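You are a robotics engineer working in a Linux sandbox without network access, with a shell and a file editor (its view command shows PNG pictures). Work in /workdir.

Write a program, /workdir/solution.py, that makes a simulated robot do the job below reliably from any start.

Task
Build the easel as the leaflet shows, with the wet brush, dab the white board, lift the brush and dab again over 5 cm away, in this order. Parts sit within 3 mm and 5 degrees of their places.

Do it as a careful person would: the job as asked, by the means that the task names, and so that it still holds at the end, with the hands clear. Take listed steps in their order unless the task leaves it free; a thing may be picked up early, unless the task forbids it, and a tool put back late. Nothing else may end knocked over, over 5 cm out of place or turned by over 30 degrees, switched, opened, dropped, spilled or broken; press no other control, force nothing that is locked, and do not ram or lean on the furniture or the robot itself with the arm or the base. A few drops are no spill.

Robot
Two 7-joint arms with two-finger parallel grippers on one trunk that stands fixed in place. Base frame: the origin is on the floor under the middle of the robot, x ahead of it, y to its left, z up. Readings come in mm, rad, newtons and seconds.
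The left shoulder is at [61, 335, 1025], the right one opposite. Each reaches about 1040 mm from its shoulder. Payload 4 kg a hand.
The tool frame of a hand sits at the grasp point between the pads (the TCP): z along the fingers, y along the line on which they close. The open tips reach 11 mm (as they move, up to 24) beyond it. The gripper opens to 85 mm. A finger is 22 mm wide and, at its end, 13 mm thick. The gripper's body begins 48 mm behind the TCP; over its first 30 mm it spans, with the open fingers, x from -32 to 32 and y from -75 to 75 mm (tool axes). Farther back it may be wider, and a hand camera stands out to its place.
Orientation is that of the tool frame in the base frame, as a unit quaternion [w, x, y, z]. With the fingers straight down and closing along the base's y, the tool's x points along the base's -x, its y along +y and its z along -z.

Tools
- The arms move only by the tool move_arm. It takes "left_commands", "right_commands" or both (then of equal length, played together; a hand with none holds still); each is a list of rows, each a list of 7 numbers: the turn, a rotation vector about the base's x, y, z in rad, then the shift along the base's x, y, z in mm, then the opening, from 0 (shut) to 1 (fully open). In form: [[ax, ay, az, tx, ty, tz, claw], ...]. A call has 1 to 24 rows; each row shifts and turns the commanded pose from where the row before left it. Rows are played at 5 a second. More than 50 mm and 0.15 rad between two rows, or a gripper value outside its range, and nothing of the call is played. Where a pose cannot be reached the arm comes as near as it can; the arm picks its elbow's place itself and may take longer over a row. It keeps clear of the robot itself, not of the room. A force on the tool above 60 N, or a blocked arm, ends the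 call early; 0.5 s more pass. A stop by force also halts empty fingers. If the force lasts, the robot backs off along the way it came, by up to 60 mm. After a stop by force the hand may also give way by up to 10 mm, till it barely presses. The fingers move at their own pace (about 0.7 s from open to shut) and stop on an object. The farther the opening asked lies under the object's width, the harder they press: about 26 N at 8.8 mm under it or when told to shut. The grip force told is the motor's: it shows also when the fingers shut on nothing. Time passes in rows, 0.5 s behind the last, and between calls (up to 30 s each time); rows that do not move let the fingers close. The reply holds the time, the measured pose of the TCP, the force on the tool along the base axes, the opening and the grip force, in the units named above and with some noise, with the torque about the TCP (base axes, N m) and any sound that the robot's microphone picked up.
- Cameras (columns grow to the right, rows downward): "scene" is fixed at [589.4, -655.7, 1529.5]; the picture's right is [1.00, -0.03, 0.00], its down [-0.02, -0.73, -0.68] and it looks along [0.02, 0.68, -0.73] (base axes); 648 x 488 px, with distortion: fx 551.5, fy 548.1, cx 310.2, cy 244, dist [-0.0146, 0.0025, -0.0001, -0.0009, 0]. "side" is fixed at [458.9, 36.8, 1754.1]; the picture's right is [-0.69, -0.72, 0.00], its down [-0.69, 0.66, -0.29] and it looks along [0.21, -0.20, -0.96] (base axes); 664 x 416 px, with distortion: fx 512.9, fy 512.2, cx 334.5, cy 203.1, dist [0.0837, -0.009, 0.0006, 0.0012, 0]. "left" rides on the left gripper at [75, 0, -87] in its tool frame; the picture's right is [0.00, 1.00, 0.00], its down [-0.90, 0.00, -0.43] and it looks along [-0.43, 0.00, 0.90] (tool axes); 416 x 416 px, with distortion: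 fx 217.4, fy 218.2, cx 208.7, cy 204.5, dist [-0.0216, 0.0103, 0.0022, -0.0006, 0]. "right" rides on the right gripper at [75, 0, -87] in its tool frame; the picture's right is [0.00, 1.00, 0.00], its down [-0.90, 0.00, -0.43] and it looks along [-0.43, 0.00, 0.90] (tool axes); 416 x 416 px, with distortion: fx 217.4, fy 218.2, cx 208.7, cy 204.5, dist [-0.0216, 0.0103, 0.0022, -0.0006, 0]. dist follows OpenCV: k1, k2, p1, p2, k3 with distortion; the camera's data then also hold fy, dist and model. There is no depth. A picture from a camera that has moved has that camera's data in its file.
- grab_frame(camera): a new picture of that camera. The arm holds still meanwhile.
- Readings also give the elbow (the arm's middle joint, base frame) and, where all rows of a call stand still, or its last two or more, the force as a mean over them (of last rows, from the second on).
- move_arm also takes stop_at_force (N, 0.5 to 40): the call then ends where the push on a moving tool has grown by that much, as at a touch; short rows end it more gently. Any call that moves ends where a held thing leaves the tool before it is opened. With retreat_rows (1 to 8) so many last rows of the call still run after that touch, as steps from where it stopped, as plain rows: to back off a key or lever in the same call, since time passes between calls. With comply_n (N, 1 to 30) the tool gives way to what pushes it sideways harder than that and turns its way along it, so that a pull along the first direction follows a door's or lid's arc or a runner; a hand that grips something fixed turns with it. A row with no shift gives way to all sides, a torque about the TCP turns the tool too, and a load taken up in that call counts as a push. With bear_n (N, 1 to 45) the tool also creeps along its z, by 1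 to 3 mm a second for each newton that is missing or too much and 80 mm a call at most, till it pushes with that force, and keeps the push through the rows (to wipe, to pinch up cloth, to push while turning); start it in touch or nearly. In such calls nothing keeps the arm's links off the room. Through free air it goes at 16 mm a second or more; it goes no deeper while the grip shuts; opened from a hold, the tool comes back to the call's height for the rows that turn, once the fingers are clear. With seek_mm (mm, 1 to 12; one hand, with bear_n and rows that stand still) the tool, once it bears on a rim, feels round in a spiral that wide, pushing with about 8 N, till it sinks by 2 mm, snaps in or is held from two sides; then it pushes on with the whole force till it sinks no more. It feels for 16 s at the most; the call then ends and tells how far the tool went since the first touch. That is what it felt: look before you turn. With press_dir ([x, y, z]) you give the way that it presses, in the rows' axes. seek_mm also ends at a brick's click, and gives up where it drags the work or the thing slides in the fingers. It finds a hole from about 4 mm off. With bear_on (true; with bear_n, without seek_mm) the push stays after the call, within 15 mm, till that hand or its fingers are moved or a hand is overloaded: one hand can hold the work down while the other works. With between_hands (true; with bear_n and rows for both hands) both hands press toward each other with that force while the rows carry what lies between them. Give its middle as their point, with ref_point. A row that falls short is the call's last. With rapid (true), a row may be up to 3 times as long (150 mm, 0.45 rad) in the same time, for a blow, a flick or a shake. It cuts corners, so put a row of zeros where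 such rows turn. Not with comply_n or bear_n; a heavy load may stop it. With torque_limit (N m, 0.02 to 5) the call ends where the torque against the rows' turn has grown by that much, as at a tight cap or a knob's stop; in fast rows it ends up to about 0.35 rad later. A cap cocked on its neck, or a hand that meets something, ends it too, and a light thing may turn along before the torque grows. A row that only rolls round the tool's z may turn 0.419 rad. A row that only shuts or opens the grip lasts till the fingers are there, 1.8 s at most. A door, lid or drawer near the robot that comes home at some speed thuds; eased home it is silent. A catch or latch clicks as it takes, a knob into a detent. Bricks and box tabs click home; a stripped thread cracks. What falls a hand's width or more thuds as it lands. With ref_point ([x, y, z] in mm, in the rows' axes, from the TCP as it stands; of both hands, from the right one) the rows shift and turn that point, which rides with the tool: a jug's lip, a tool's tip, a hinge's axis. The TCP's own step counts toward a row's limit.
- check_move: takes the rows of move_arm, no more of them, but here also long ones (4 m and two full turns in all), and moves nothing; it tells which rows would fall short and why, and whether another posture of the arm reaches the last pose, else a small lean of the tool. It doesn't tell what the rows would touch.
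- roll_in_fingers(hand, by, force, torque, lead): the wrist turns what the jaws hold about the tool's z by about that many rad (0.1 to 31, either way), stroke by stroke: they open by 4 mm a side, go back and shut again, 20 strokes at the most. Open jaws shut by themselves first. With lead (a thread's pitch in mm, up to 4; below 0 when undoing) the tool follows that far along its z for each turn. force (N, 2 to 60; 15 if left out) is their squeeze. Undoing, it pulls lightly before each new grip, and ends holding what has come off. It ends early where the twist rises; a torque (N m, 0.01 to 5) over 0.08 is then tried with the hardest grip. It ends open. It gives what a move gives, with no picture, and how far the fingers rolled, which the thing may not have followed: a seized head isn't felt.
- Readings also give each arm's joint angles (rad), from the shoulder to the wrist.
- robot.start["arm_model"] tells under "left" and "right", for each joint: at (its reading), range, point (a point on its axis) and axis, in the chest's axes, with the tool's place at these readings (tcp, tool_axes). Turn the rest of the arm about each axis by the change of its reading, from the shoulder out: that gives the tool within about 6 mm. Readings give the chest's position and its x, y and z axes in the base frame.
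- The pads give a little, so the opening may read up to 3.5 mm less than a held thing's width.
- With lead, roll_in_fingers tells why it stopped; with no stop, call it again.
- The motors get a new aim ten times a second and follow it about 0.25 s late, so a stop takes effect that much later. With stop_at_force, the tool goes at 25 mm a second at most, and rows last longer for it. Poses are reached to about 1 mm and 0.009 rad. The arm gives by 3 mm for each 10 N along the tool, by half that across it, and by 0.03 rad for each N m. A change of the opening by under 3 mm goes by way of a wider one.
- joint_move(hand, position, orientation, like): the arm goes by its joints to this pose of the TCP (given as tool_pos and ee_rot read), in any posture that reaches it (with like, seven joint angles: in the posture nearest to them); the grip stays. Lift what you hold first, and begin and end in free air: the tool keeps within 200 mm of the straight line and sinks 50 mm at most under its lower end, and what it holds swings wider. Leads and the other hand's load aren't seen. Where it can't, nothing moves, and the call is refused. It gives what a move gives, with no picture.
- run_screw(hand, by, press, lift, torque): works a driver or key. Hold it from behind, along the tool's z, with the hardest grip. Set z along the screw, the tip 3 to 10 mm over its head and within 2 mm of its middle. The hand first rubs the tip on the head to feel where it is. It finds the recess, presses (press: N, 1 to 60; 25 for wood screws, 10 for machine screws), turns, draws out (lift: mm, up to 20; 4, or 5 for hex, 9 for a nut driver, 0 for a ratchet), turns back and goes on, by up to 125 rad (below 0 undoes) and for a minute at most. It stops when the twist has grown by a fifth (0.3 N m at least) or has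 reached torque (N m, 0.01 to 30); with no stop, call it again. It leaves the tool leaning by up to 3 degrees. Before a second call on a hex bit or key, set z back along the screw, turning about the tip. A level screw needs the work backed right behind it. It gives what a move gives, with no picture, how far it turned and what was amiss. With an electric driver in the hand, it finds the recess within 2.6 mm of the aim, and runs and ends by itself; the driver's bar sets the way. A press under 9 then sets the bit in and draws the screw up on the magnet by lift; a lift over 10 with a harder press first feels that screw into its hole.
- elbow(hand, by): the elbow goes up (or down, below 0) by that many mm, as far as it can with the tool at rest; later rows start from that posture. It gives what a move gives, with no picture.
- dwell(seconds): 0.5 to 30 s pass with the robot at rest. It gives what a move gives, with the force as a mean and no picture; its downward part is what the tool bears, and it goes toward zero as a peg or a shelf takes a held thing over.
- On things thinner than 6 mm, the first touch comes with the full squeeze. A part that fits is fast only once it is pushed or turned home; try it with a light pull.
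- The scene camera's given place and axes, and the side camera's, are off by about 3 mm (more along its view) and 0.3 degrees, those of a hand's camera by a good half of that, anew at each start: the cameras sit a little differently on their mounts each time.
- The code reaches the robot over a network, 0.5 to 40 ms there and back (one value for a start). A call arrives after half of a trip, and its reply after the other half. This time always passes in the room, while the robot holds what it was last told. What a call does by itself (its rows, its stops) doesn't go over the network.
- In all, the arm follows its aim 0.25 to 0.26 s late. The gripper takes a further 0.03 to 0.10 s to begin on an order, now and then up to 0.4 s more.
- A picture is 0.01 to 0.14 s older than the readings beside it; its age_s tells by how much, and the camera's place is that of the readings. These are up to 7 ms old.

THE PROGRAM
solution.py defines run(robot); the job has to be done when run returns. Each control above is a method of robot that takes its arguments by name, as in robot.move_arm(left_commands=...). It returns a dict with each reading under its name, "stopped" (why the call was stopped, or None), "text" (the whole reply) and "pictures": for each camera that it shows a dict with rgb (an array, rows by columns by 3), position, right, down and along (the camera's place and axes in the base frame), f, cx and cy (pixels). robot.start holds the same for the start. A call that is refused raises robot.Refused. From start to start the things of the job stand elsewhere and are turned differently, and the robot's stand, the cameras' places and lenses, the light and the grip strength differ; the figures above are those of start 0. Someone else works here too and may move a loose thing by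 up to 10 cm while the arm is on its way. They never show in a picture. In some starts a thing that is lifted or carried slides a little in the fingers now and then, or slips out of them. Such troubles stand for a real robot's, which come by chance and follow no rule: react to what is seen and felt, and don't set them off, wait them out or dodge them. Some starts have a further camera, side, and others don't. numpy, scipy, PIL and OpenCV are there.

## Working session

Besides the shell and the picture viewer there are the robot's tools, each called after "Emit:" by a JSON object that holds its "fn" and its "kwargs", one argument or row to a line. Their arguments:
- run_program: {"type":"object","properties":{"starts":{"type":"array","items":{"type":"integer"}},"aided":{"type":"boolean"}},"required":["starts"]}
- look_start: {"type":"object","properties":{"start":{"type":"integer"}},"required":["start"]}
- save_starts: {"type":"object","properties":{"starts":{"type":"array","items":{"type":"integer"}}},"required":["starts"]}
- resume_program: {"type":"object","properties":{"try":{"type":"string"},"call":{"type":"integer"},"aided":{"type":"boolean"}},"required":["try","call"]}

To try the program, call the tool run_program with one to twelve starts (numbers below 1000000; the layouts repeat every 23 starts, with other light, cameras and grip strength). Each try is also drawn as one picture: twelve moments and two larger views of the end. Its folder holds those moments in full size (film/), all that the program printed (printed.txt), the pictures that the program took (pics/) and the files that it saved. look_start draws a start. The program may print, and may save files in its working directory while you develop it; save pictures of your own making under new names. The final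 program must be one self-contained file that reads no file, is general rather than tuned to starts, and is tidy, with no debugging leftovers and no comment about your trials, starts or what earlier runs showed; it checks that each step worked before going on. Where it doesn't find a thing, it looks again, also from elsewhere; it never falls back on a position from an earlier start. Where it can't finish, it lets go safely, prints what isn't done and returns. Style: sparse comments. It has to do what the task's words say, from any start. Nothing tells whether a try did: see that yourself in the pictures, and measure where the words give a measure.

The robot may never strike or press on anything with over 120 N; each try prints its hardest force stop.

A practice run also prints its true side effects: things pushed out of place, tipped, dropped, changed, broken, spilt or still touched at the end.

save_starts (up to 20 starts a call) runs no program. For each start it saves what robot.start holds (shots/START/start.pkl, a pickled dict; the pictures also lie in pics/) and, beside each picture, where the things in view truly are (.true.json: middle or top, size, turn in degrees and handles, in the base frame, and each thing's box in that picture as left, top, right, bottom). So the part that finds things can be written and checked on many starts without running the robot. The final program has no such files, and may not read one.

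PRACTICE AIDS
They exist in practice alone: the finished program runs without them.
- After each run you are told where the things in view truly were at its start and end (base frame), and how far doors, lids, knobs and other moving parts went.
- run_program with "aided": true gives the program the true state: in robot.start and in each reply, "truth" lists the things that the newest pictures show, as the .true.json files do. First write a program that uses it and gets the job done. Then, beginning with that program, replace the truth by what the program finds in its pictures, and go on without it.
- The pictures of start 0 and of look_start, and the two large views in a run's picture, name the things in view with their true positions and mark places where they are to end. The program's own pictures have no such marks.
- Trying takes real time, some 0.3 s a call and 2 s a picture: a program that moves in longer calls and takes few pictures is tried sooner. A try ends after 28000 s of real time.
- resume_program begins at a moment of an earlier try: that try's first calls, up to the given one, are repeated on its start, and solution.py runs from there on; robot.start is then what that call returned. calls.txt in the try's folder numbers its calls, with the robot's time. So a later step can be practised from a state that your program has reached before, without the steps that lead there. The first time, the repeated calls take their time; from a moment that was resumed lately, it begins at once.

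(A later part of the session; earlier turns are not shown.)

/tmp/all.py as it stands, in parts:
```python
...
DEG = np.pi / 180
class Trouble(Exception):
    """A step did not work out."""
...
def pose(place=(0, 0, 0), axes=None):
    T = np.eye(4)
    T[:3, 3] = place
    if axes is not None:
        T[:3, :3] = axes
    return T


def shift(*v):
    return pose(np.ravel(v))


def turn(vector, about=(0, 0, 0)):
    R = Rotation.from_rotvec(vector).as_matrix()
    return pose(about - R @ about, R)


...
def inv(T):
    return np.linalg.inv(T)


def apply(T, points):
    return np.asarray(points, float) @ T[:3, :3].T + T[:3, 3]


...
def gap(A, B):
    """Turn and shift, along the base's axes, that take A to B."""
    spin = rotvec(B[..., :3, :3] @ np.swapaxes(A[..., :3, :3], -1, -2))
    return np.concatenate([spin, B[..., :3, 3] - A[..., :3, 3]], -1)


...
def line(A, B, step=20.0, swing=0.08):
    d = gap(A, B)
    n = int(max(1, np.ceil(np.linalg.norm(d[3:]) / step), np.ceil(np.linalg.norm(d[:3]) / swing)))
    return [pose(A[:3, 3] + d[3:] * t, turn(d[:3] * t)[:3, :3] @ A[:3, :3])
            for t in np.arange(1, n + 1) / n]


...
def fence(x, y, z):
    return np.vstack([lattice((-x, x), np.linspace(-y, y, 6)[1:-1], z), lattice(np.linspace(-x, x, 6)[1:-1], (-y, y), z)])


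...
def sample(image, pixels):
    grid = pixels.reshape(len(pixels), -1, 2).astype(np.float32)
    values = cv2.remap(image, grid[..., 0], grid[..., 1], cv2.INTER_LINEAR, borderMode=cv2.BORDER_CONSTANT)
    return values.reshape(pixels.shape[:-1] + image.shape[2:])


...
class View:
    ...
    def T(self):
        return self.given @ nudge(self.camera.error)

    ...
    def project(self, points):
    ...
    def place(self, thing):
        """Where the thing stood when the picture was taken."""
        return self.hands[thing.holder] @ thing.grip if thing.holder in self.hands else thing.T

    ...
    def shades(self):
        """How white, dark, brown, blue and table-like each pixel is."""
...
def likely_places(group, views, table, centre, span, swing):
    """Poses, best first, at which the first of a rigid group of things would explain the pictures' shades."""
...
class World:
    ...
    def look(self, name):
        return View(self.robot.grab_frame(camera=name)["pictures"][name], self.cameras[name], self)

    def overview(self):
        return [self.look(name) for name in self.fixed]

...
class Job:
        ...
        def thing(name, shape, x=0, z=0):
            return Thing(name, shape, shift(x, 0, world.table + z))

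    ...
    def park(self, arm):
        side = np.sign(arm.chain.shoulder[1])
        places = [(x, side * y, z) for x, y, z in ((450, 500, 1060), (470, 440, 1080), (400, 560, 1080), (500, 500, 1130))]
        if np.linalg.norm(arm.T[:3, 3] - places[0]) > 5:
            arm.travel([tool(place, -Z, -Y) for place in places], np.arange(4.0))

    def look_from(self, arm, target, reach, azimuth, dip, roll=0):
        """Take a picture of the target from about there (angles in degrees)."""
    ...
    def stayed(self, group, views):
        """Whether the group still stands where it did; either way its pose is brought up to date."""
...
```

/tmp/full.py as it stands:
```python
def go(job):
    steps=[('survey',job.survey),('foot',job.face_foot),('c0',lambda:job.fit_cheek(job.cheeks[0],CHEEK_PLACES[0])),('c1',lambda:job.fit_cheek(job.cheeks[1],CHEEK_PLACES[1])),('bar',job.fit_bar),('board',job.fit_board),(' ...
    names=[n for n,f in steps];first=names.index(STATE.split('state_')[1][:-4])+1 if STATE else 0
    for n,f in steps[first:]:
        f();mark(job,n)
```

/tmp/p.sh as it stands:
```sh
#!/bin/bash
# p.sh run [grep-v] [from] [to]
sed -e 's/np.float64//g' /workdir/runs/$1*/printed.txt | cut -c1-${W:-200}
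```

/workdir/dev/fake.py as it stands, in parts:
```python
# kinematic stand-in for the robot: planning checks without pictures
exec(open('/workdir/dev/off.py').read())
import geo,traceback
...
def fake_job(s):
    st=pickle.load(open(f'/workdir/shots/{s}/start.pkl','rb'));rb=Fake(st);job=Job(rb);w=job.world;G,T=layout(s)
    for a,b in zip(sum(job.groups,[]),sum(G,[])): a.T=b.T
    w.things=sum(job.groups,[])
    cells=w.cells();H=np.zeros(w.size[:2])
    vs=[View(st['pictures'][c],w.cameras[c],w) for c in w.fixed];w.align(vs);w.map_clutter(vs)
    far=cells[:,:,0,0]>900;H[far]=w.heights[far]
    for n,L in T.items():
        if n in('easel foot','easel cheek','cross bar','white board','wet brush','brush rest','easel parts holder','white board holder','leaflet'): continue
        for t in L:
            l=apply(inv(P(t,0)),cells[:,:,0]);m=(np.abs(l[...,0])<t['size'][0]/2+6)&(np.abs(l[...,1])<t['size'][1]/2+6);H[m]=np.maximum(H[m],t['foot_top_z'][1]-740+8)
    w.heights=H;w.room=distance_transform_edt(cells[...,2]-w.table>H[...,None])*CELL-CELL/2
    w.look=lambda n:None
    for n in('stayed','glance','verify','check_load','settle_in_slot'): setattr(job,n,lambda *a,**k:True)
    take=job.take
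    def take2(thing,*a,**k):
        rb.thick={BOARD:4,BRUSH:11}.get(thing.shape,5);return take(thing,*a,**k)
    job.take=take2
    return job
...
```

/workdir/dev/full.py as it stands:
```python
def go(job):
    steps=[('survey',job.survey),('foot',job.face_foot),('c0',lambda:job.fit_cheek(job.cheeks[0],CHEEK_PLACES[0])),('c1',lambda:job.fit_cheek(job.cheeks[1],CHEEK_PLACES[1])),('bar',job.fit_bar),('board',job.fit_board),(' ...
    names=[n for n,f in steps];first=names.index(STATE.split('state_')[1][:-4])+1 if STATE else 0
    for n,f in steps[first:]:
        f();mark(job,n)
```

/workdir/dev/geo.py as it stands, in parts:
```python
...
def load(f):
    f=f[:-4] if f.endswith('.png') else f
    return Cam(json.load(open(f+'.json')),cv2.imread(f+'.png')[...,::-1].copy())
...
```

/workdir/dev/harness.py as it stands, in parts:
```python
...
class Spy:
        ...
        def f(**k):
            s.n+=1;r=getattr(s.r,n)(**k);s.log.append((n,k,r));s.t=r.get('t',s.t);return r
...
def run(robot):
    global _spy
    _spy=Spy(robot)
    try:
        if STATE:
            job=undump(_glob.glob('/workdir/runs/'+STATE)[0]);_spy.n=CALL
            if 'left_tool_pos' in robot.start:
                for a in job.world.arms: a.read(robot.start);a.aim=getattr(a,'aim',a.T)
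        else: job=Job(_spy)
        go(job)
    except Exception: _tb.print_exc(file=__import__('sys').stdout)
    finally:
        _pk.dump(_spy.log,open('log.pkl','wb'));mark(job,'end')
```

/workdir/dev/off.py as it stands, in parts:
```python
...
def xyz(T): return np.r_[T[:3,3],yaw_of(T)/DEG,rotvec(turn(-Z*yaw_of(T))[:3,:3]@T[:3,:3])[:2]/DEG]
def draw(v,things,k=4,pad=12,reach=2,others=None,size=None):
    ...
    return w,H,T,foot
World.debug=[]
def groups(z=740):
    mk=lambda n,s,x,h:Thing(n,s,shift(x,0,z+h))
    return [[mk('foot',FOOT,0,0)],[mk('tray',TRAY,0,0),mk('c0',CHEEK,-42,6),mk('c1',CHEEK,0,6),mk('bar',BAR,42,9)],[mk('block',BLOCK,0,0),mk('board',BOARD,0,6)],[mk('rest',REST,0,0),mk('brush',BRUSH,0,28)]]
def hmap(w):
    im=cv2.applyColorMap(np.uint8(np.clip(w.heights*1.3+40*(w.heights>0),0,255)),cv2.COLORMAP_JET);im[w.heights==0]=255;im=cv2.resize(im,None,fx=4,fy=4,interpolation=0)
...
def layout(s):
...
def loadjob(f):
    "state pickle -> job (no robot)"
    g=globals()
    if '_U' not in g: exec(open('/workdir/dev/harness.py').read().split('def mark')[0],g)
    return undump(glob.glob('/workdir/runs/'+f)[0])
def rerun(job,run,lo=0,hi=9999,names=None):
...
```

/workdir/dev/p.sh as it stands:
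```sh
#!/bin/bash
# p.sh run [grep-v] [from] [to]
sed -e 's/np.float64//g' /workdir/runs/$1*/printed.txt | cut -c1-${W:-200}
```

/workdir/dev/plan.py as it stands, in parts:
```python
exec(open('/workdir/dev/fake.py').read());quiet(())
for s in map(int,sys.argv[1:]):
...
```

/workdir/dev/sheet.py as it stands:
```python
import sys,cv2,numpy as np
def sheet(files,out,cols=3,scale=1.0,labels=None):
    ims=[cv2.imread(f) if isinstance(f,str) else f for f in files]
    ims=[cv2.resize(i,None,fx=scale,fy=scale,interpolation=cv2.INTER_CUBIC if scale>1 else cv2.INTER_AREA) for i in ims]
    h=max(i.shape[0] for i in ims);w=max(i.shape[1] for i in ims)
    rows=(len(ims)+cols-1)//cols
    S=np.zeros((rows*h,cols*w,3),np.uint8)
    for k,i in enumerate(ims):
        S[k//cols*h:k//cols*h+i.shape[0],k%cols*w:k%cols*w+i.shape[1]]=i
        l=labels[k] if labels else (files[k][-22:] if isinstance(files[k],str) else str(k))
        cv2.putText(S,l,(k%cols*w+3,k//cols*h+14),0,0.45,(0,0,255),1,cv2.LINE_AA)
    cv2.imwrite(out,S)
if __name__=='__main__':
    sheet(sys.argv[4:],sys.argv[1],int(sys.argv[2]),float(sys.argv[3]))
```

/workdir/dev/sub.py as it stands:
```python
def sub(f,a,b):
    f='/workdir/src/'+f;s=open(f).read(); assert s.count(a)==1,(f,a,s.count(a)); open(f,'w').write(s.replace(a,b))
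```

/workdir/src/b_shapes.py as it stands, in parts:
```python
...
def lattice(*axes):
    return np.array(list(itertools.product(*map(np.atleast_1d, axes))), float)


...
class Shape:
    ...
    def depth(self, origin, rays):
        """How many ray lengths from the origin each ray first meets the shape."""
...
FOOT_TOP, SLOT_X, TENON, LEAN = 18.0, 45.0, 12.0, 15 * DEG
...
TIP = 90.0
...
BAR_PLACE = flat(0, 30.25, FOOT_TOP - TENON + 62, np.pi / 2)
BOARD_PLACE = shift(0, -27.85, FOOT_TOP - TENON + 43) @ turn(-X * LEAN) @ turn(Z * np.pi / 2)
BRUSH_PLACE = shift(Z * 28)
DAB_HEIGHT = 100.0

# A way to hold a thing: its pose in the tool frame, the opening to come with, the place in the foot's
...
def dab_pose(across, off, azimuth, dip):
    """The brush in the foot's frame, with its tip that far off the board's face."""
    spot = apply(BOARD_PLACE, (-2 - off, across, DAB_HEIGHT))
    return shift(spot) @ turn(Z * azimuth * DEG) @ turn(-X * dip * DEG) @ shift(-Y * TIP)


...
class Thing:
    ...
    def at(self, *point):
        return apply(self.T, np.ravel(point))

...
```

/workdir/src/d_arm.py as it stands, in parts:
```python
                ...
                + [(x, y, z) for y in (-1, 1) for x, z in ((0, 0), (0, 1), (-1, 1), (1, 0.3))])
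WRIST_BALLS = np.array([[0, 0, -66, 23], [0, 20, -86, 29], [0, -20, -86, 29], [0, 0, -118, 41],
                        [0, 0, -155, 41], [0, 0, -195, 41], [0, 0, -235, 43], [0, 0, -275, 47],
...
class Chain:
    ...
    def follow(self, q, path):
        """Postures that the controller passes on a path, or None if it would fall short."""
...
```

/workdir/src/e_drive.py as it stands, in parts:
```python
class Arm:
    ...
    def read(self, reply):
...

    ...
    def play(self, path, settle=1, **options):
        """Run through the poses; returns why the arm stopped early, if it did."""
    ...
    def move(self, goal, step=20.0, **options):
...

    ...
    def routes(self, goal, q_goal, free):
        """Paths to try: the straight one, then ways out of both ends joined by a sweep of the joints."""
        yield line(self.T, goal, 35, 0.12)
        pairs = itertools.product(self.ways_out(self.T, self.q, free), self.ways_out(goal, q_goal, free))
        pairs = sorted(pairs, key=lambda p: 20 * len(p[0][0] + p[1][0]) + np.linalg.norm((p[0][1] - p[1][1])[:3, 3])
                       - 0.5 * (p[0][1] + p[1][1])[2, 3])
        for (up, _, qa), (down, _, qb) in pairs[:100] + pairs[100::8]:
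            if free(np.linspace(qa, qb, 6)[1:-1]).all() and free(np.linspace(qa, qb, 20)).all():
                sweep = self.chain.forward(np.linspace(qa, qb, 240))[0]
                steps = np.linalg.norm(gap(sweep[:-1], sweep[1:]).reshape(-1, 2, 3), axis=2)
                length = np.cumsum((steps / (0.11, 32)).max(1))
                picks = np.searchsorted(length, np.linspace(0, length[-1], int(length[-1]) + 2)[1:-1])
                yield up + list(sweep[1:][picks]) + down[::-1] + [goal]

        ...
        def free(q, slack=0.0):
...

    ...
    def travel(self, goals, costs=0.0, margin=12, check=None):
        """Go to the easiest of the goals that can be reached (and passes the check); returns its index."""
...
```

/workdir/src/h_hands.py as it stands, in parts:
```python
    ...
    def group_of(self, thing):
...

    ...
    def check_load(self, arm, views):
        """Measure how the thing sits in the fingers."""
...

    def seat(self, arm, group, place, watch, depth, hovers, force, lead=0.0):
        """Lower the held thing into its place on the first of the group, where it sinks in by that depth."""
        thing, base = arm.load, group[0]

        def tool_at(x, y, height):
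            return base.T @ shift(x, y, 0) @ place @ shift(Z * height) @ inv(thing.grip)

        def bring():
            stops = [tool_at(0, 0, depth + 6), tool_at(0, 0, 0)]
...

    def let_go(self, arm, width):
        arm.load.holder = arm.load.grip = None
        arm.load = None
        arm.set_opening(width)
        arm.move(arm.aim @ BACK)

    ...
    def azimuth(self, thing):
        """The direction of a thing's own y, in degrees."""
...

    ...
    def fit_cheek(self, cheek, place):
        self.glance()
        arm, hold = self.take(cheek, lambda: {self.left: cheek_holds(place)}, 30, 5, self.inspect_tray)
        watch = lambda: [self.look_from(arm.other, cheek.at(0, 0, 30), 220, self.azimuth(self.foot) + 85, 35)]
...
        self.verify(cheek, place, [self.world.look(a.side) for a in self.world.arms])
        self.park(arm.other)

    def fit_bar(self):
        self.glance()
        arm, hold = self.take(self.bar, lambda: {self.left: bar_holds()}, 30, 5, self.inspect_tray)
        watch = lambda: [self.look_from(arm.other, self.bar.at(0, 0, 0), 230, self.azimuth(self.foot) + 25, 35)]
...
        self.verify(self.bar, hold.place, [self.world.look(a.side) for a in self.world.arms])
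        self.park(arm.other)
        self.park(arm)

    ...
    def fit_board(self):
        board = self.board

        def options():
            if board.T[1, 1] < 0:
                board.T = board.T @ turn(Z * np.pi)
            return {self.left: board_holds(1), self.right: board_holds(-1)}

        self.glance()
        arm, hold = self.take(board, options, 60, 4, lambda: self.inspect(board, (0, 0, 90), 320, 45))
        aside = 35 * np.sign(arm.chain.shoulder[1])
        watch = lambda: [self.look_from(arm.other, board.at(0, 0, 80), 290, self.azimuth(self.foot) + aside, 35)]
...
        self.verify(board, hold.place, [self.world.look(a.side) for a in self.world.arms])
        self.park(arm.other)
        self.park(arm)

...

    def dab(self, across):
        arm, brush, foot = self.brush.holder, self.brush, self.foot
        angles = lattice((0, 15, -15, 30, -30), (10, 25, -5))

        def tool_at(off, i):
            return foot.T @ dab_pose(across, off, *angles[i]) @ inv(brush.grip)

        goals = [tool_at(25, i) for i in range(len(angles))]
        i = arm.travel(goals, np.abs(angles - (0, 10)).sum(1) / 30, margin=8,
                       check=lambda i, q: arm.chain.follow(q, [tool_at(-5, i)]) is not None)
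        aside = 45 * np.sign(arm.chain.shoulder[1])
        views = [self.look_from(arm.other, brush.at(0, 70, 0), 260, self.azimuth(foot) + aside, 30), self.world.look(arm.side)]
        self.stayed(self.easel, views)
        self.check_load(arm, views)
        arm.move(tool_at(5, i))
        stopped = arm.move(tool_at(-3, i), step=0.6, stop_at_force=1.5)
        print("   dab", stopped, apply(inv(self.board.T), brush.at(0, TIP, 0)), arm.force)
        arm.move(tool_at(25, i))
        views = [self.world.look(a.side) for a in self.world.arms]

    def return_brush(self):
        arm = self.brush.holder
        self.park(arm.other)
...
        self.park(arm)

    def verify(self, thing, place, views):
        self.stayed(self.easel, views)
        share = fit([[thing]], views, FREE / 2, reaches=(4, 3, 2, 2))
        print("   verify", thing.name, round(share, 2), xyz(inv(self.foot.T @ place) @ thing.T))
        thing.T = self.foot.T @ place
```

```bash
cd /workdir && ls runs/024_start16 runs/024_start16/film; head -5 runs/024_start16/calls.txt | cut -c1-200; du -sh runs; df -h /workdir | tail -1
```

```text
runs/024_start16:
calls.txt
film
film.png
log.pkl
pics
printed.txt
solution.py
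state_back.pkl
state_bar.pkl
state_board.pkl
state_brush.pkl
state_c0.pkl
state_c1.pkl
state_d0.pkl
state_d1.pkl
state_end.pkl
state_foot.pkl
state_survey.pkl

runs/024_start16/film:
00_0s.png
01_59s.png
02_124s.png
03_184s.png
04_250s.png
05_334s.png
06_427s.png
07_469s.png
08_527s.png
09_614s.png
10_712s.png
11_816s.png
1 2.6 s elbow
2 8.1 s move_arm
3 9.4 s move_arm
4 15.4 s move_arm
5 19.5 s move_arm
916M	runs
/dev/vda        252G  2.5G   79G   3% /
```

```bash
cd /workdir && cat > /tmp/e.py <<'EOF'
import sys;sys.path.insert(0,'/workdir/dev')
from sub import sub
s=open('/workdir/src/h_hands.py').read()
a=s.index('    def seat(');b=s.index('    def let_go')
s=s[:a]+'''    def seat(self, thing, group, place, watch, way):
        """Lower the held thing into its place on the first of the group."""
        arm, base = thing.holder, group[0]

        def tool_at(x, y, height, entry=way.entry):
            return base.T @ shift(x, y, 0) @ entry @ place @ shift(Z * height) @ inv(thing.grip)

        def height():
            return apply(inv(base.T @ place), thing.T[:3, 3])[2]

        def bring():
            stops = [tool_at(0, 0, way.depth + 6), tool_at(0, 0, 0)]
            return way.hovers[arm.travel([tool_at(*hover) for hover in way.hovers], np.arange(len(way.hovers)), margin=3,
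                                         check=lambda i, q: arm.chain.follow(q, stops) is not None)]

        hover = bring()
        views = watch()
        for x, y in [(0, 0)] * 2 + way.misses * 2:
            views = [*(views or [self.world.look(arm.other.side)]), self.world.look(arm.side)]
            if not self.stayed(group, views):
                self.park(arm.other)
                hover = bring()
                views = watch()
                continue
            self.check_load(arm, views)
            views = None
            arm.play(line(arm.aim, tool_at(x, y, way.depth + 10)) + [tool_at(x, y, way.depth + 5)])
            print("   above", xyz(inv(base.T @ place) @ thing.T))
            stopped = arm.move(tool_at(x, y, -3), step=2, stop_at_force=way.force)
            print("   down", bool(stopped), xyz(inv(base.T @ place) @ thing.T), arm.force)
            if thing is self.bar and height() < 14:
                self.draw_bar_in(arm, height, tool_at(0, 0, 0, np.eye(4)))
            if height() < 3.5:
                break
            arm.move(shift(base.T[:3, :3] @ place[:3, 2] * (way.depth + 5 - height())) @ arm.aim, step=4, comply_n=1.5)
            arm.move(tool_at(*hover))
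        else:
            raise Trouble(f"the {thing.name} does not go into its place")
        if thing in self.cheeks:
            stopped = arm.move(shift(-Z * 8) @ arm.aim, step=1, stop_at_force=12)
            print("   home", bool(stopped), xyz(inv(base.T @ place) @ thing.T), arm.force)
        self.let_go(arm, 26 if thing is self.brush else 16)
        thing.T = base.T @ place
        group.append(thing)

    def draw_bar_in(self, arm, height, upright):
        """Draw the bar lightly forward over the cheeks till it drops into their slots, and press it home.

        Drawn the other way, it would tip them.
        """
        forward = -self.foot.T[:3, 1]
        for _ in range(6):
            if height() < 8.3 or arm.force @ forward < -5:
                break
            arm.play([shift(forward * 0.4 * k) @ arm.aim for k in (1, 2, 3, 4)], settle=0, bear_n=3, press_dir=[0, 0, -1])
            print("   draw", xyz(inv(self.foot.T) @ self.bar.T), arm.force)
        if height() < 8.3:
            goal = turn(gap(arm.aim, upright)[:3], self.bar.at(0, 0, 10)) @ arm.aim
            arm.play(line(arm.aim, goal, 1, 0.02), settle=6, bear_n=7, comply_n=1.5, press_dir=[0, 0, -1])
            print("   pressed", xyz(inv(self.foot.T) @ self.bar.T), arm.force)

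'''+s[b:]
a=s.index('    def dab(');b=s.index('    def return_brush')
s=s[:a]+'''    def dab(self, across):
        """Touch the board with the brush till a mark shows there; returns the mark's place on the board."""
        arm, brush, foot = self.brush.holder, self.brush, self.foot
        angles = lattice((0, 15, -15, 30, -30), (10, 25, -5))

        def tool_at(off, i):
            return foot.T @ dab_pose(across, off, *angles[i]) @ inv(brush.grip)

        depths = [1.5, 3, 4.5, 6.5]
        for _ in range(8):
            i = arm.travel([tool_at(30, i) for i in range(len(angles))], np.abs(angles - (0, 10)).sum(1) / 30, margin=8,
                           check=lambda i, q: arm.chain.follow(q, [tool_at(-5, i)]) is not None)
            aside = 50 * np.sign(arm.chain.shoulder[1])
            views = [self.look_from(arm.other, brush.at(0, 70, 0), 260, self.azimuth(foot) + aside, 30), self.world.look(arm.side)]
            if not self.stayed(self.easel, views):
                continue
            self.check_load(arm, views)
            arm.move(tool_at(6, i))
            # The board gives way at a touch too light to feel, so the brush goes in by measure.
            stopped = arm.move(tool_at(-depths.pop(0), i), step=1, stop_at_force=2)
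            print("   dab", stopped, apply(inv(self.board.T), brush.at(0, TIP, 0)), arm.force)
            arm.move(tool_at(40, i))
            mark = self.paint_mark(self.world.look(arm.other.side), across)
            print("   mark", mark)
            if mark is not None:
                return mark
            if not depths:
                break
        raise Trouble("the brush leaves no mark on the board")

    def paint_mark(self, view, across):
        """Where on the board's face a blue mark shows near that spot, if one does."""
        steps = np.arange(-12, 12.1, 0.5)
        spots = lattice(-2.3, across + steps, DAB_HEIGHT + steps)
        points = apply(self.foot.T @ BOARD_PLACE, spots)
        seen = np.isinf(view.depth(points - view.T[:3, 3], [self.brush])) & (sample(view.free, view.project(points)) > 0.9)
        r, _, b = sample(view.rgb, view.project(points)).T
        cool = (b - r) / (b + r + 0.05)
        paint = seen & (cool > np.median(cool) + 0.12)
        print("   paint", seen.mean().round(2), paint.sum(), np.median(cool).round(2), cool[seen].max(initial=0).round(2))
        return spots[paint].mean(0) if paint.sum() >= 12 else None

'''+s[b:]
open('/workdir/src/h_hands.py','w').write(s)
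sub('h_hands.py','self.seat(arm, self.easel, place, watch, TENON, [(0, 0, 32), (0, 0, 24)], 9)','self.seat(cheek, self.easel, place, watch, CHEEK_WAY)')
sub('h_hands.py','self.seat(arm, self.easel, hold.place, watch, 20, [(0, 16, 58), (0, 6, 44), (0, 2, 32)], 9)','self.seat(self.bar, self.easel, hold.place, watch, BAR_WAY)')
sub('h_hands.py','self.seat(arm, self.easel, hold.place, watch, 21, [(0, -14, 40), (0, -8, 34)], 4, lead=-1.5)','self.seat(board, self.easel, hold.place, watch, BOARD_WAY)')
sub('h_hands.py','self.seat(arm, self.group_of(self.rest), BRUSH_PLACE, lambda: self.world.overview(), 8, [(0, 0, 35), (0, 0, 22)], 3)','self.seat(self.brush, self.group_of(self.rest), BRUSH_PLACE, self.world.overview, BRUSH_WAY)')
sub('b_shapes.py','''DAB_HEIGHT = 100.0
''','''DAB_HEIGHT = 90.0

# How a thing goes into its place: how deep it sinks in, where it may wait above, the force that ends
# the descent, how it is set off and tilted on the way in, and the offsets to try if it catches.
Way = namedtuple("Way", "depth hovers force entry misses")
AROUND = [(0, 0), (1.4, 0), (-1.4, 0), (0, 1.4), (0, -1.4)]
CHEEK_WAY = Way(TENON, [(0, 0, 32), (0, 0, 24)], 9, np.eye(4), AROUND)
BAR_WAY = Way(20, [(0, 10, 58), (0, 2, 44), (0, 0, 32)], 3, shift(Y * 4) @ turn(X * 3 * DEG, BAR_PLACE[:3, 3] + Z * 10),
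              [(1.2, 0), (-1.2, 0), (0, 1), (2.2, 0), (-2.2, 0)])
BOARD_WAY = Way(21, [(0, -12, 40), (0, -6, 34)], 4, shift(-Y * 1.5), [(0, -1.5), (0, 1), (0, 0)])
BRUSH_WAY = Way(8, [(0, 0, 35), (0, 0, 22)], 3, np.eye(4), [(0, 0), (1.5, 0), (-1.5, 0)])
''')
sub('e_drive.py','''        for (up, _, qa), (down, _, qb) in pairs[:100] + pairs[100::8]:
            if free(np.linspace(qa, qb, 6)[1:-1]).all() and free(np.linspace(qa, qb, 20)).all():
                sweep = self.chain.forward(np.linspace(qa, qb, 240))[0]
''','''        tries = [(pair, 0.5) for pair in pairs[:100] + pairs[100::8]] + list(itertools.product(pairs[:400:10], HALF_WAYS))
        for ((up, _, qa), (down, _, qb)), share in tries:
            middle = qa + (qb - qa) * share
            postures = np.vstack([np.linspace(qa, middle, 120), np.linspace(middle, qb, 120)])
            if free(postures[40:-1:40]).all() and free(postures[::8]).all():
                sweep = self.chain.forward(postures)[0]
''')
sub('d_arm.py','WRIST_BALLS = ','''HALF_WAYS = np.array([(1, 0, 0, 0, 0, 0, 0), (0, 1, 1, 1, 1, 1, 1), (1, 1, 1, 1, 0, 0, 0), (0, 0, 0, 0, 1, 1, 1)])
WRIST_BALLS = ''')
s=open('/workdir/dev/fake.py').read()
s=s.replace("    take=job.take\n","    job.paint_mark=lambda v,a:np.array([0,a,0]);job.draw_bar_in=lambda *a:None\n    take=job.take\n")
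open('/workdir/dev/fake.py','w').write(s)
EOF
python /tmp/e.py; cat > dev/ev.py <<'EOF'
# what truly happened in aided runs: python dev/ev.py RUN...
exec(open('/workdir/dev/off.py').read())
def TT(r,s): return pose(r[s+'_tool_pos'],Rotation.from_quat(np.roll(r[s+'_ee_rot'],-1)).as_matrix())
for run in sys.argv[1:]:
    d=glob.glob(f'/workdir/runs/{run}*')[0];log=pickle.load(open(d+'/log.pkl','rb'));last={};R=None;rel={};out=[];marks=[]
    for l in open(d+'/printed.txt'):
        if l.startswith('== '): marks.append((int(l.split()[3]),l.split()[1]))
    ph=lambda i:next((n for c,n in marks if c>=i),'?')
    for i,(c,k,r) in enumerate(log):
        if 'left_tool_pos' in r:
            for s in('left','right'):
                if R and R[s+'_gripper_width']>3 and r[s+'_gripper_width']<1.5 and R[s+'_grasp_force']>10: out.append(f'{ph(i)}@{i} LOST {s} {str(r["stopped"])[:90]}')
            R=r
        tr={}
        for t in r.get('truth',[]): tr.setdefault(t['name'],[]).append(t)
        for n in('easel foot','easel parts holder','white board holder','brush rest','mixing slab'):
            if n in tr:
                t=tr[n][0];p=np.r_[t['centre'],t['yaw']]
                if n in last and np.abs(p-last[n]).max()>6 and not k.get('between_hands'): out.append(f'{ph(i)}@{i} {n} moved {p-last[n]}')
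                last[n]=p
        for n in('easel cheek','cross bar','white board','wet brush'):
            for s in('left','right'):
                if n in tr and R[s+'_grasp_force']>10 and R[s+'_gripper_width']>3:
                    p=min((apply(inv(TT(R,s)),t['centre']) for t in tr[n]),key=np.linalg.norm)
                    if abs(p[1])<4 and np.linalg.norm(p)<125:
                        if (s,n) in rel and np.linalg.norm(p-rel[s,n])>2.5: out.append(f'{ph(i)}@{i} {n} slid {(p-rel[s,n]).round(1)}')
                        if (s,n) not in rel or np.linalg.norm(p-rel[s,n])>2.5: rel[s,n]=p
                elif R[s+'_grasp_force']<5: rel.pop((s,n),None)
            if n in tr and n!='easel cheek':
                t=tr[n][0];p=np.r_[t['centre'],t['yaw']]
                if n in last and np.abs(p-last[n])[:3].max()>6 and all(R[s+'_grasp_force']<5 for s in('left','right')): out.append(f'{ph(i)}@{i} {n} moved {p-last[n]}')
                last[n]=p
    print(d.split('/')[-1],marks[-2:-1],*out,sep='\n   ')
EOF
dev/mk.sh dev/full.py; bash dev/all.sh dev/plan.py 4 9 10 20
```

```text
4 foot:5 c0:12 c1:16 bar:25 board:30 brush:31 d0:34 d1:36 back:37 114 1062
9 foot:10 c0:18 c1:25 bar:33 board:40 brush:42 d0:44 d1:45 back:47 131 1334
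10 foot:8 c0:18 c1:26 bar:33 board:36 brush:37 d0:41 d1:43 back:45 134 1365
20 foot:11 c0:21 c1:26 bar:36 board:44 FAIL the brush is out of reach take_brush>take2>take>reach_for 112 1233
```

```bash
cd /workdir && python - <<'EOF'
s=open('dev/harness.py').read()
s=s.replace("World.debug=[]\n","""World.debug=[]
import builtins as _b
def print(*a,**k):
    with open('debug.txt','a') as f: _b.print(*a,file=f,**k)
""",1).replace("except Exception: _tb.print_exc(file=__import__('sys').stdout)","except Exception as e: print(_tb.format_exc());_b.print('FAIL',repr(e),'>'.join(f.name for f in _tb.extract_tb(e.__traceback__)[2:]))")
open('dev/harness.py','w').write(s)
EOF
sed -i 's/printed.txt/debug.txt/' dev/p.sh dev/ev.py; sed -i "s/exec(open('\/workdir\/dev\/harness.py').read().split('def mark')\[0\],g)/exec(open('\/workdir\/dev\/harness.py').read().split('def mark')[0].replace('def print(','def _dprint('),g)/" dev/off.py; dev/mk.sh dev/full.py
```

```text
(no output)
```

Emit:
{"fn": "run_program", "kwargs": {
  "starts": [0,1,2,3,4,5],
  "aided": true
}}

```text
start 0: the program ran to its end; ended at 504 s after 246 calls; force stops 0; side effects: none; picture: runs/031_start0/film.png
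truly, at the start (base frame, mm): easel foot middle [686.0, -40.0, 752.0], turned -175.0 degrees; easel cheek middle [698.0, 171.0, 827.0], turned -60.0 degrees; easel cheek middle [719.0, 134.0, 827.0], turned -60.0 degrees; cross bar middle [739.0, 97.0, 764.0], turned 30.0 degrees; white board middle [841.0, -190.0, 848.0], turned -93.0 degrees; wet brush middle [548.0, -233.0, 768.0], turned -71.0 degrees; brush rest middle [548.0, -233.0, 755.0], turned -71.0 degrees; easel parts holder middle [718.0, 134.0, 749.0], turned -60.0 degrees; mini canvas middle [600.0, 385.0, 748.0], turned -85.0 degrees
truly, at the end (base frame, mm): easel foot middle [590.0, -11.0, 752.0], turned -106.0 degrees; easel cheek middle [604.0, 33.0, 828.0], turned -106.0 degrees; easel cheek middle [579.0, -55.0, 828.0], turned -105.0 degrees; cross bar middle [619.0, -19.0, 824.0], turned -106.0 degrees; white board middle [589.0, -12.0, 888.0], turned -106.0 degrees; wet brush middle [549.0, -236.0, 768.0], turned -70.0 degrees; grey joint bracket middle [575.0, -535.0, 756.0], turned -90.0 degrees; grey joint bracket middle [575.0, -450.0, 756.0], turned -90.0 degrees; mini canvas middle [600.0, 385.0, 748.0], turned -85.0 degrees; arm turntable middle [590.0, -645.0, 753.0], turned -90.0 degrees; blue servo middle [685.0, -465.0, 760.0], turned -90.0 degrees; blue servo middle [685.0, -555.0, 760.0], turned -90.0 degrees; blue servo middle [705.0, -645.0, 760.0], turned -90.0 degrees; brush rest middle [547.0, -233.0, 755.0], turned -71.0 degrees; paint set middle [710.0, 375.0, 749.0], turned -94.0 degrees; long link middle [794.0, -465.0, 790.0], turned -90.0 degrees

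start 1: the program ran to its end; ended at 534 s after 260 calls; force stops 0; side effects: none; picture: runs/031_start1/film.png
truly, at the start (base frame, mm): easel foot middle [656.0, 67.0, 752.0], turned -176.0 degrees; easel cheek middle [603.0, 329.0, 827.0], turned -75.0 degrees; easel cheek middle [613.0, 288.0, 827.0], turned -75.0 degrees; cross bar middle [623.0, 247.0, 764.0], turned 15.0 degrees; white board middle [839.0, -41.0, 848.0], turned -95.0 degrees; wet brush middle [577.0, -167.0, 768.0], turned -106.0 degrees; brush rest middle [577.0, -167.0, 755.0], turned -106.0 degrees; easel parts holder middle [612.0, 288.0, 749.0], turned -75.0 degrees; mixing slab middle [695.0, -145.0, 746.0], turned -90.0 degrees
truly, at the end (base frame, mm): easel foot middle [620.0, 74.0, 752.0], turned -107.0 degrees; easel cheek middle [635.0, 116.0, 828.0], turned -108.0 degrees; easel cheek middle [607.0, 30.0, 828.0], turned -108.0 degrees; cross bar middle [648.0, 64.0, 824.0], turned -107.0 degrees; white board middle [619.0, 73.0, 888.0], turned -108.0 degrees; wet brush middle [577.0, -167.0, 768.0], turned -106.0 degrees; grey joint bracket middle [575.0, -435.0, 756.0], turned -90.0 degrees; arm turntable middle [590.0, -545.0, 753.0], turned -90.0 degrees; mini canvas middle [600.0, 485.0, 748.0], turned -85.0 degrees; grey joint bracket middle [575.0, -350.0, 756.0], turned -90.0 degrees; blue servo middle [685.0, -455.0, 760.0], turned -90.0 degrees; blue servo middle [705.0, -545.0, 760.0], turned -90.0 degrees; blue servo middle [685.0, -365.0, 760.0], turned -90.0 degrees; paint set middle [710.0, 475.0, 749.0], turned -94.0 degrees; easel parts holder middle [613.0, 286.0, 749.0], turned -76.0 degrees; test stand middle [640.0, -766.0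, 841.0], turned -90.0 degrees

start 2: the program ran to its end; ended at 91 s after 40 calls; force stops 0; side effects: none; picture: runs/031_start2/film.png
truly, at the start (base frame, mm): easel foot middle [637.0, 1.0, 752.0], turned 13.0 degrees; easel cheek middle [630.0, 218.0, 827.0], turned -101.0 degrees; easel cheek middle [622.0, 177.0, 827.0], turned -101.0 degrees; cross bar middle [613.0, 136.0, 764.0], turned -11.0 degrees; white board middle [809.0, -154.0, 848.0], turned -94.0 degrees; wet brush middle [593.0, -233.0, 768.0], turned -93.0 degrees; brush rest middle [593.0, -233.0, 755.0], turned -93.0 degrees; mixing slab middle [695.0, -195.0, 746.0], turned -90.0 degrees; grey joint bracket middle [575.0, -400.0, 756.0], turned -90.0 degrees
truly, at the end (base frame, mm): easel foot middle [637.0, 1.0, 752.0], turned 13.0 degrees; easel cheek middle [630.0, 218.0, 827.0], turned -101.0 degrees; easel cheek middle [622.0, 177.0, 827.0], turned -101.0 degrees; cross bar middle [613.0, 136.0, 764.0], turned -11.0 degrees; white board middle [809.0, -154.0, 848.0], turned -94.0 degrees; wet brush middle [593.0, -233.0, 768.0], turned -93.0 degrees; grey joint bracket middle [575.0, -485.0, 756.0], turned -90.0 degrees; grey joint bracket middle [575.0, -400.0, 756.0], turned -90.0 degrees; mini canvas middle [600.0, 435.0, 748.0], turned -85.0 degrees; arm turntable middle [590.0, -595.0, 753.0], turned -90.0 degrees; blue servo middle [685.0, -505.0, 760.0], turned -90.0 degrees; blue servo middle [685.0, -415.0, 760.0], turned -90.0 degrees; blue servo middle [705.0, -595.0, 760.0], turned -90.0 degrees; paint set middle [710.0, 425.0, 749.0], turned -94.0 degrees; brush rest middle [593.0, -233.0, 755.0], turned -93.0 degrees; short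 link middle [794.0, -480.0, 781.0], turned -90.0 degrees
FAIL Trouble('the foot was not found') survey

start 3: the program ran to its end; ended at 286 s after 138 calls; force stops 0; side effects: none; picture: runs/031_start3/film.png
truly, at the start (base frame, mm): easel foot middle [592.0, 19.0, 752.0], turned -147.0 degrees; easel cheek middle [659.0, 243.0, 827.0], turned -86.0 degrees; easel cheek middle [662.0, 201.0, 827.0], turned -86.0 degrees; cross bar middle [664.0, 159.0, 764.0], turned 4.0 degrees; white board middle [824.0, -146.0, 848.0], turned -118.0 degrees; wet brush middle [551.0, -195.0, 768.0], turned -113.0 degrees; brush rest middle [551.0, -195.0, 755.0], turned -113.0 degrees; mixing slab middle [695.0, -195.0, 746.0], turned -90.0 degrees; easel parts holder middle [661.0, 201.0, 749.0], turned -86.0 degrees; mini canvas middle [600.0, 435.0, 748.0], turned -85.0 degrees; grey joint bracket middle [575.0, -400.0, 756.0], turned -90.0 degrees; white board holder middle [824.0, -146.0, 765.0], turned -118.0 degrees; paint set middle [710.0, 425.0, 749.0], turned -94.0 degrees; blue servo middle [685.0, -415.0, 760.0], turned -90.0 degrees; grey joint bracket middle [575.0, -485.0, 756.0], turned -90.0 degrees
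truly, at the end (base frame, mm): easel foot middle [589.0, 17.0, 752.0], turned -97.0 degrees; easel cheek middle [595.0, 62.0, 828.0], turned -97.0 degrees; easel cheek middle [584.0, -28.0, 828.0], turned -97.0 degrees; cross bar middle [664.0, 159.0, 764.0], turned 3.0 degrees; white board middle [824.0, -146.0, 848.0], turned -118.0 degrees; wet brush middle [551.0, -195.0, 768.0], turned -113.0 degrees; easel parts holder middle [661.0, 201.0, 749.0], turned -87.0 degrees; paint set middle [710.0, 425.0, 749.0], turned -94.0 degrees; mini canvas middle [600.0, 435.0, 748.0], turned -85.0 degrees; grey joint bracket middle [575.0, -485.0, 756.0], turned -90.0 degrees; grey joint bracket middle [575.0, -400.0, 756.0], turned -90.0 degrees; white board holder middle [824.0, -146.0, 765.0], turned -118.0 degrees; arm turntable middle [590.0, -595.0, 753.0], turned -90.0 degrees; leaflet middle [1032.0, 139.0, 873.0], turned -99.0 degrees; mixing slab middle [695.0, -195.0, 746.0], turned -90.0 degrees; brush rest middle [551.0, -195.0, 755.0], turned -113.0 degrees
FAIL Trouble('the cross bar is stuck') fit_bar>take

start 4: the program ran to its end; ended at 507 s after 234 calls; force stops 0; side effects: none; picture: runs/031_start4/film.png
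truly, at the start (base frame, mm): easel foot middle [631.0, 27.0, 752.0], turned -159.0 degrees; easel cheek middle [707.0, 268.0, 827.0], turned -90.0 degrees; easel cheek middle [707.0, 226.0, 827.0], turned -90.0 degrees; cross bar middle [706.0, 184.0, 764.0], turned 0.0 degrees; white board middle [843.0, -146.0, 848.0], turned -98.0 degrees; wet brush middle [557.0, -222.0, 768.0], turned -110.0 degrees; brush rest middle [557.0, -222.0, 755.0], turned -110.0 degrees; mixing slab middle [695.0, -195.0, 746.0], turned -90.0 degrees
truly, at the end (base frame, mm): easel foot middle [601.0, 37.0, 752.0], turned -100.0 degrees; easel cheek middle [610.0, 81.0, 828.0], turned -99.0 degrees; easel cheek middle [595.0, -8.0, 828.0], turned -99.0 degrees; cross bar middle [631.0, 32.0, 824.0], turned -100.0 degrees; white board middle [601.0, 38.0, 888.0], turned -100.0 degrees; wet brush middle [557.0, -223.0, 768.0], turned -111.0 degrees; grey joint bracket middle [575.0, -485.0, 756.0], turned -90.0 degrees; grey joint bracket middle [575.0, -400.0, 756.0], turned -90.0 degrees; mini canvas middle [600.0, 435.0, 748.0], turned -85.0 degrees; arm turntable middle [590.0, -595.0, 753.0], turned -90.0 degrees; blue servo middle [685.0, -505.0, 760.0], turned -90.0 degrees; blue servo middle [685.0, -415.0, 760.0], turned -90.0 degrees; blue servo middle [705.0, -595.0, 760.0], turned -90.0 degrees; paint set middle [710.0, 425.0, 749.0], turned -94.0 degrees; brush rest middle [557.0, -222.0, 755.0], turned -110.0 degrees; short link middle [794.0, -480.0, 781.0], turned -90.0 degrees

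start 5: the program ran to its end; ended at 626 s after 310 calls; force stops 0; side effects: none; picture: runs/031_start5/film.png
truly, at the start (base frame, mm): easel foot middle [675.0, 13.0, 752.0], turned -1.0 degrees; easel cheek middle [647.0, 243.0, 827.0], turned -79.0 degrees; easel cheek middle [655.0, 202.0, 827.0], turned -79.0 degrees; cross bar middle [662.0, 161.0, 764.0], turned 11.0 degrees; white board middle [805.0, -140.0, 848.0], turned -90.0 degrees; wet brush middle [572.0, -187.0, 768.0], turned -103.0 degrees; brush rest middle [572.0, -187.0, 755.0], turned -103.0 degrees; mixing slab middle [695.0, -195.0, 746.0], turned -90.0 degrees; grey joint bracket middle [575.0, -400.0, 756.0], turned -90.0 degrees; white board holder middle [805.0, -140.0, 765.0], turned -90.0 degrees; blue servo middle [685.0, -415.0, 760.0], turned -90.0 degrees; grey joint bracket middle [575.0, -485.0, 756.0], turned -90.0 degrees; mini canvas middle [600.0, 435.0, 748.0], turned -85.0 degrees; long link middle [794.0, -415.0, 790.0], turned -90.0 degrees
truly, at the end (base frame, mm): easel foot middle [578.0, 17.0, 752.0], turned -102.0 degrees; easel cheek middle [588.0, 61.0, 828.0], turned -102.0 degrees; easel cheek middle [570.0, -27.0, 828.0], turned -102.0 degrees; cross bar middle [607.0, 11.0, 824.0], turned -102.0 degrees; white board middle [578.0, 20.0, 888.0], turned -102.0 degrees; wet brush middle [465.0, 79.0, 900.0], turned -13.0 degrees; easel parts holder middle [654.0, 204.0, 749.0], turned -80.0 degrees; brush rest middle [572.0, -187.0, 755.0], turned -103.0 degrees; mini canvas middle [600.0, 435.0, 748.0], turned -85.0 degrees; mixing slab middle [695.0, -195.0, 746.0], turned -90.0 degrees; paint set middle [710.0, 425.0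, 749.0], turned -94.0 degrees; white board holder middle [801.0, -141.0, 765.0], turned -100.0 degrees
FAIL Trouble('the foot was not found again') <lambda>>dab>stayed>search
```

```bash
cd /workdir; python dev/ev.py 031 032 033 034 035 036
```

```text
031_start5
   [(280, 'd0')]
   board@235 white board holder moved [-5. -1.  0. -9.]Traceback (most recent call last):
  File "/workdir/dev/ev.py", line 5, in <module>
    d=glob.glob(f'/workdir/runs/{run}*')[0];log=pickle.load(open(d+'/log.pkl','rb'));last={};R=None;rel={};out=[];marks=[]
      ~~~~~~~~~~~~~~~~~~~~~~~~~~~~~~~~~~^^^
IndexError: list index out of range
```

```bash
cd /workdir && sed -i 's/^for run in sys.argv\[1:\]:/for d in [d for run in sys.argv[1:] for d in sorted(glob.glob(f"\/workdir\/runs\/{run}*"))]:/; s/d=glob.glob(f.\/workdir\/runs\/{run}\*.)\[0\];log/log/' dev/ev.py; python dev/ev.py 031; W=600 dev/p.sh 031_start2 | tail -1; dev/p.sh 031_start3 | tail -22 | grep -v "^  File\|^    \|^Trace"; dev/p.sh 031_start5 | grep -A100 "== bar" | grep -v "^  File\|^    \|^Trace"
```

```text
031_start0
   [(246, 'back')]
   c0@94 easel cheek slid [-7.  -0.   8.4]
   c1@120 easel cheek slid [-3.6 -1.1  4.8]
   bar@147 cross bar slid [-0.4  0.1  4.1]
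   board@184 white board holder moved [-2.  1.  0. 18.]
   d0@217 wet brush slid [-2.4 -1.   0.3]
   back@244 wet brush moved [ 0.  1. -7.  0.]
031_start1
   [(260, 'back')]
   board@187 white board holder moved [ -2.  -1.   0. -10.]
031_start2
   []
031_start3
   [(126, 'c1')]
   c0@84 easel cheek slid [-5.4 -0.7  8. ]
   c0@88 easel cheek slid [-3.9  0.1  5. ]
   end@138 LOST left stopped in row 3 (left hand): the held thing left the tool; the commanded pose is now the 
031_start4
   [(234, 'back')]
   c0@87 easel cheek slid [-3.7 -0.5  2.6]
   bar@142 cross bar slid [-0.5 -0.1  3. ]
   board@178 white board holder moved [-4. -1.  0. -8.]
031_start5
   [(280, 'd0')]
   board@235 white board holder moved [-5. -1.  0. -9.]
== end call 40 t 91 cpu 20 [(0.55, 0.73), (0.65, 0.74), (0.78, 0.93)]
   stayed parts tray 0.99 [180. 182. 100. 101.] [ 0.02 -0.52 -0.    0.01]
   hold cross bar left 1 0.0 0.0 [ 0.26  0.94 -0.06  1.01  0.08  1.21 -0.39]
   slot cross bar 0.68 [ 1.66  0.42  0.09  0.02  0.03 -4.09]
   stayed parts tray 0.76 [131. 149.  62.  92.] [-0.06  0.6   0.    0.09]
   approach None [-1.77  0.46 -0.39  0.13  0.05 -0.23] [ 0.1 -0.2  0.4]
   width 4.7 [ 0.4  0.7 -0.3]
   lifted stopped in row 3 (left hand): the held thing left the tool; the commanded pose is now the measured one 0.0 [ 0.3 -0.3 -0.5]
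<run_path>.Trouble: the cross bar is stuck

== end call 138 t 286 cpu 71 [(0.93), (0.89), (0.8), (0.94)]
== bar call 222 t 450 cpu 83 [(0.82), (0.94), (0.94), (0.92), (0.64, 0.72)]
   slot board 0.66 [ 0.47  0.15 -0.04 -0.04  0.04 -0.2 ]
   stayed board holder 0.68 [ 62.  75. 127. 194.] [-0.19 -0.04 -0.    0.33]
   hold board right 34 1.5 -11.0 [-0.4   1.29 -0.65  0.61 -0.26  1.31  1.65]
   slot board 0.56 [-0.01  0.51  0.03  0.03 -0.38  0.21]
   stayed board holder 0.64 [ 96. 117.  77. 136.] [-0.3   0.43  0.   -0.42]
   approach None [ 0.35 -1.49 -1.62  0.04  0.12 -0.17] [ 0.   0.2 -0.7]
   width 3.5 [-1.3 -0.2  1.5]
   lifted None 3.5 [0.2 0.8 0.2]
   stayed foot 0.82 [179. 200. 118. 162.  20.  37. 144. 167.] [ 0.61 -0.28  0.   -0.06]
   load board 0.43 [-0.06 -3.62 -1.34  0.06 -1.39  0.02] [ 26. 153.   4.  81.]
   above [-1.94 -0.4  25.56 -0.    0.11 -0.32]
   down True [-1.12 -0.88  0.59 -0.1   0.13  0.28] [0.2 0.  0.7]
   stayed foot 0.71 [212. 256.  90. 138.  44.  75. 145. 162. 112. 222.] [-0.44  0.51  0.    0.05]
   verify board 0.7 [ 0.69  1.54  1.19 -0.03 -0.16 -0.19]
== board call 253 t 510 cpu 94 [(0.85), (0.84), (0.96), (0.93)]
   stayed brush rest 0.85 [ 87.  99. 111. 132.] [-0.03 -0.3  -0.   -0.03]
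   hold brush right 3 0.5 0.0 [ 0.26  0.75 -0.04  1.47  0.04  0.93  1.03]
   stayed brush rest 0.9 [ 92. 106. 128. 140.] [-0.33 -0.36 -0.   -0.05]
   approach None [ 1.16 -0.14  0.83  0.23  0.27 -0.12] [-0.7 -0.1 -0.6]
   width 10.6 [ 0.8  0.9 -0.1]
   lifted None 10.6 [ 0.6  0.4 -0.1]
== brush call 266 t 529 cpu 96 [(0.86), (0.87), (0.88), (0.93)]
   stayed foot 0.39 [ 68. 143.  20.  29.   9.  17.   5.  18.  54. 191.] [0.12 0.42 0.   0.16]
   search foot
   load brush 0.57 [ 0.26 -0.78  1.76 -0.01 -0.87 -0.  ] [ 10. 119.  65. 114.]
   dab None [ -0.84 -35.69  90.89] [-0.3  0.8  0.6]
   paint 1.0 139 0.19 0.44
   mark [ -2.3  -36.57  90.37]
== d0 call 280 t 558 cpu 102 [(0.43, 0.69)]
   stayed foot 0.41 [ 88. 161.  17.  37.  15.  24.  23.  30.  34. 185.] [ 1.98 -0.35  0.   -0.66]
   search foot
   load brush 0.68 [ 0.18 -0.21 -0.63 -0.01  0.75 -0.  ] [ 62. 104.  56.  69.]
   dab None [-2.13 34.43 89.46] [-0.6 -0.3 -0.3]
   paint 1.0 0 0.17 0.18
   mark None
   stayed foot 0.38 [ 81. 160.  16.  39.  11.  22.  23.  31.  35. 185.] [ 0.88  0.29 -0.    0.17]
   search foot
<run_path>.Trouble: the foot was not found again

== end call 310 t 626 cpu 128 [(0.41, 0.62), (0.39, 0.13), (0.39, 0.18), (0.39, 0.1), (0.4, 0.14), (0.39, 0.21), (0.38, 0.1), (0.38, 0.14), (0.37, 0.3), (0.37, 0.12)]
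```

```bash
cd /workdir && cat > /tmp/t.py <<'EOF'
exec(open('/workdir/dev/off.py').read())
job=loadjob('031_start2/state_end.pkl');w=job.world
V,log=rerun(job,'031_start2')
G,T=layout(2);foot=G[0][0]
print([(v.name,v.i) for v in V],[ (k,c.table_colour) for k,c in w.cameras.items()])
for ch,sc in likely_places([job.foot],V[:6],740,(720,0),(230,430),180): print(xyz(ch@job.foot.T),sc)
ims=[]
for v in V[:6]:
    im=draw(v,[foot],size=300,pad=25);ims.append(cv2.copyMakeBorder(im,0,302-im.shape[0],0,302-im.shape[1],0))
    print(v.name,sample(v.rgb,v.project(apply(foot.T,fence(60,50,18)))).mean(0),sample(v.shades(),v.project(apply(foot.T,fence(60,50,18)))).mean(0))
job=loadjob('031_start5/state_d0.pkl');w=job.world
V,log=rerun(job,'031_start5',280,292,('left','right'))
for v in V[:2]:
    ims.append(cv2.resize(v.raw[...,::-1],(302,302)))
    im=draw(v,job.easel,size=300);ims.append(cv2.copyMakeBorder(im,0,302-im.shape[0],0,302-im.shape[1],0))
while len(ims)<12: ims.append(ims[0]*0)
cv2.imwrite('out/a.png',np.vstack([np.hstack(ims[i:i+4]) for i in(0,4,8)]))
EOF
python /tmp/t.py
```

```text
[('scene', 5), ('side', 6), ('left', 8), ('left', 10), ('right', 13), ('right', 15), ('left', 19), ('left', 21), ('right', 24), ('right', 26), ('left', 29), ('left', 31), ('right', 35), ('right', 38)] [('scene', array([205., 197., 172.], dtype=float32)), ('side', array([159., 149., 130.], dtype=float32)), ('left', array([245., 242., 219.], dtype=float32)), ('right', array([228., 215., 197.], dtype=float32))]
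[ 639.    3.  740. -168.    0.    0.] 0.26186785
scene [1.09 1.17 1.34] [0.96 0.   0.   0.   0.  ]
side [0.82 0.94 1.17] [0.48 0.24 0.   0.   0.  ]
left [1. 1. 1.] [0. 0. 0. 0. 1.]
left [1.01 1.01 1.11] [0.14 0.   0.   0.   1.  ]
right [1.01 1.04 1.15] [0.43 0.   0.   0.   0.6 ]
right [1.03 1.07 1.19] [0.5 0.  0.  0.  0.5]
```

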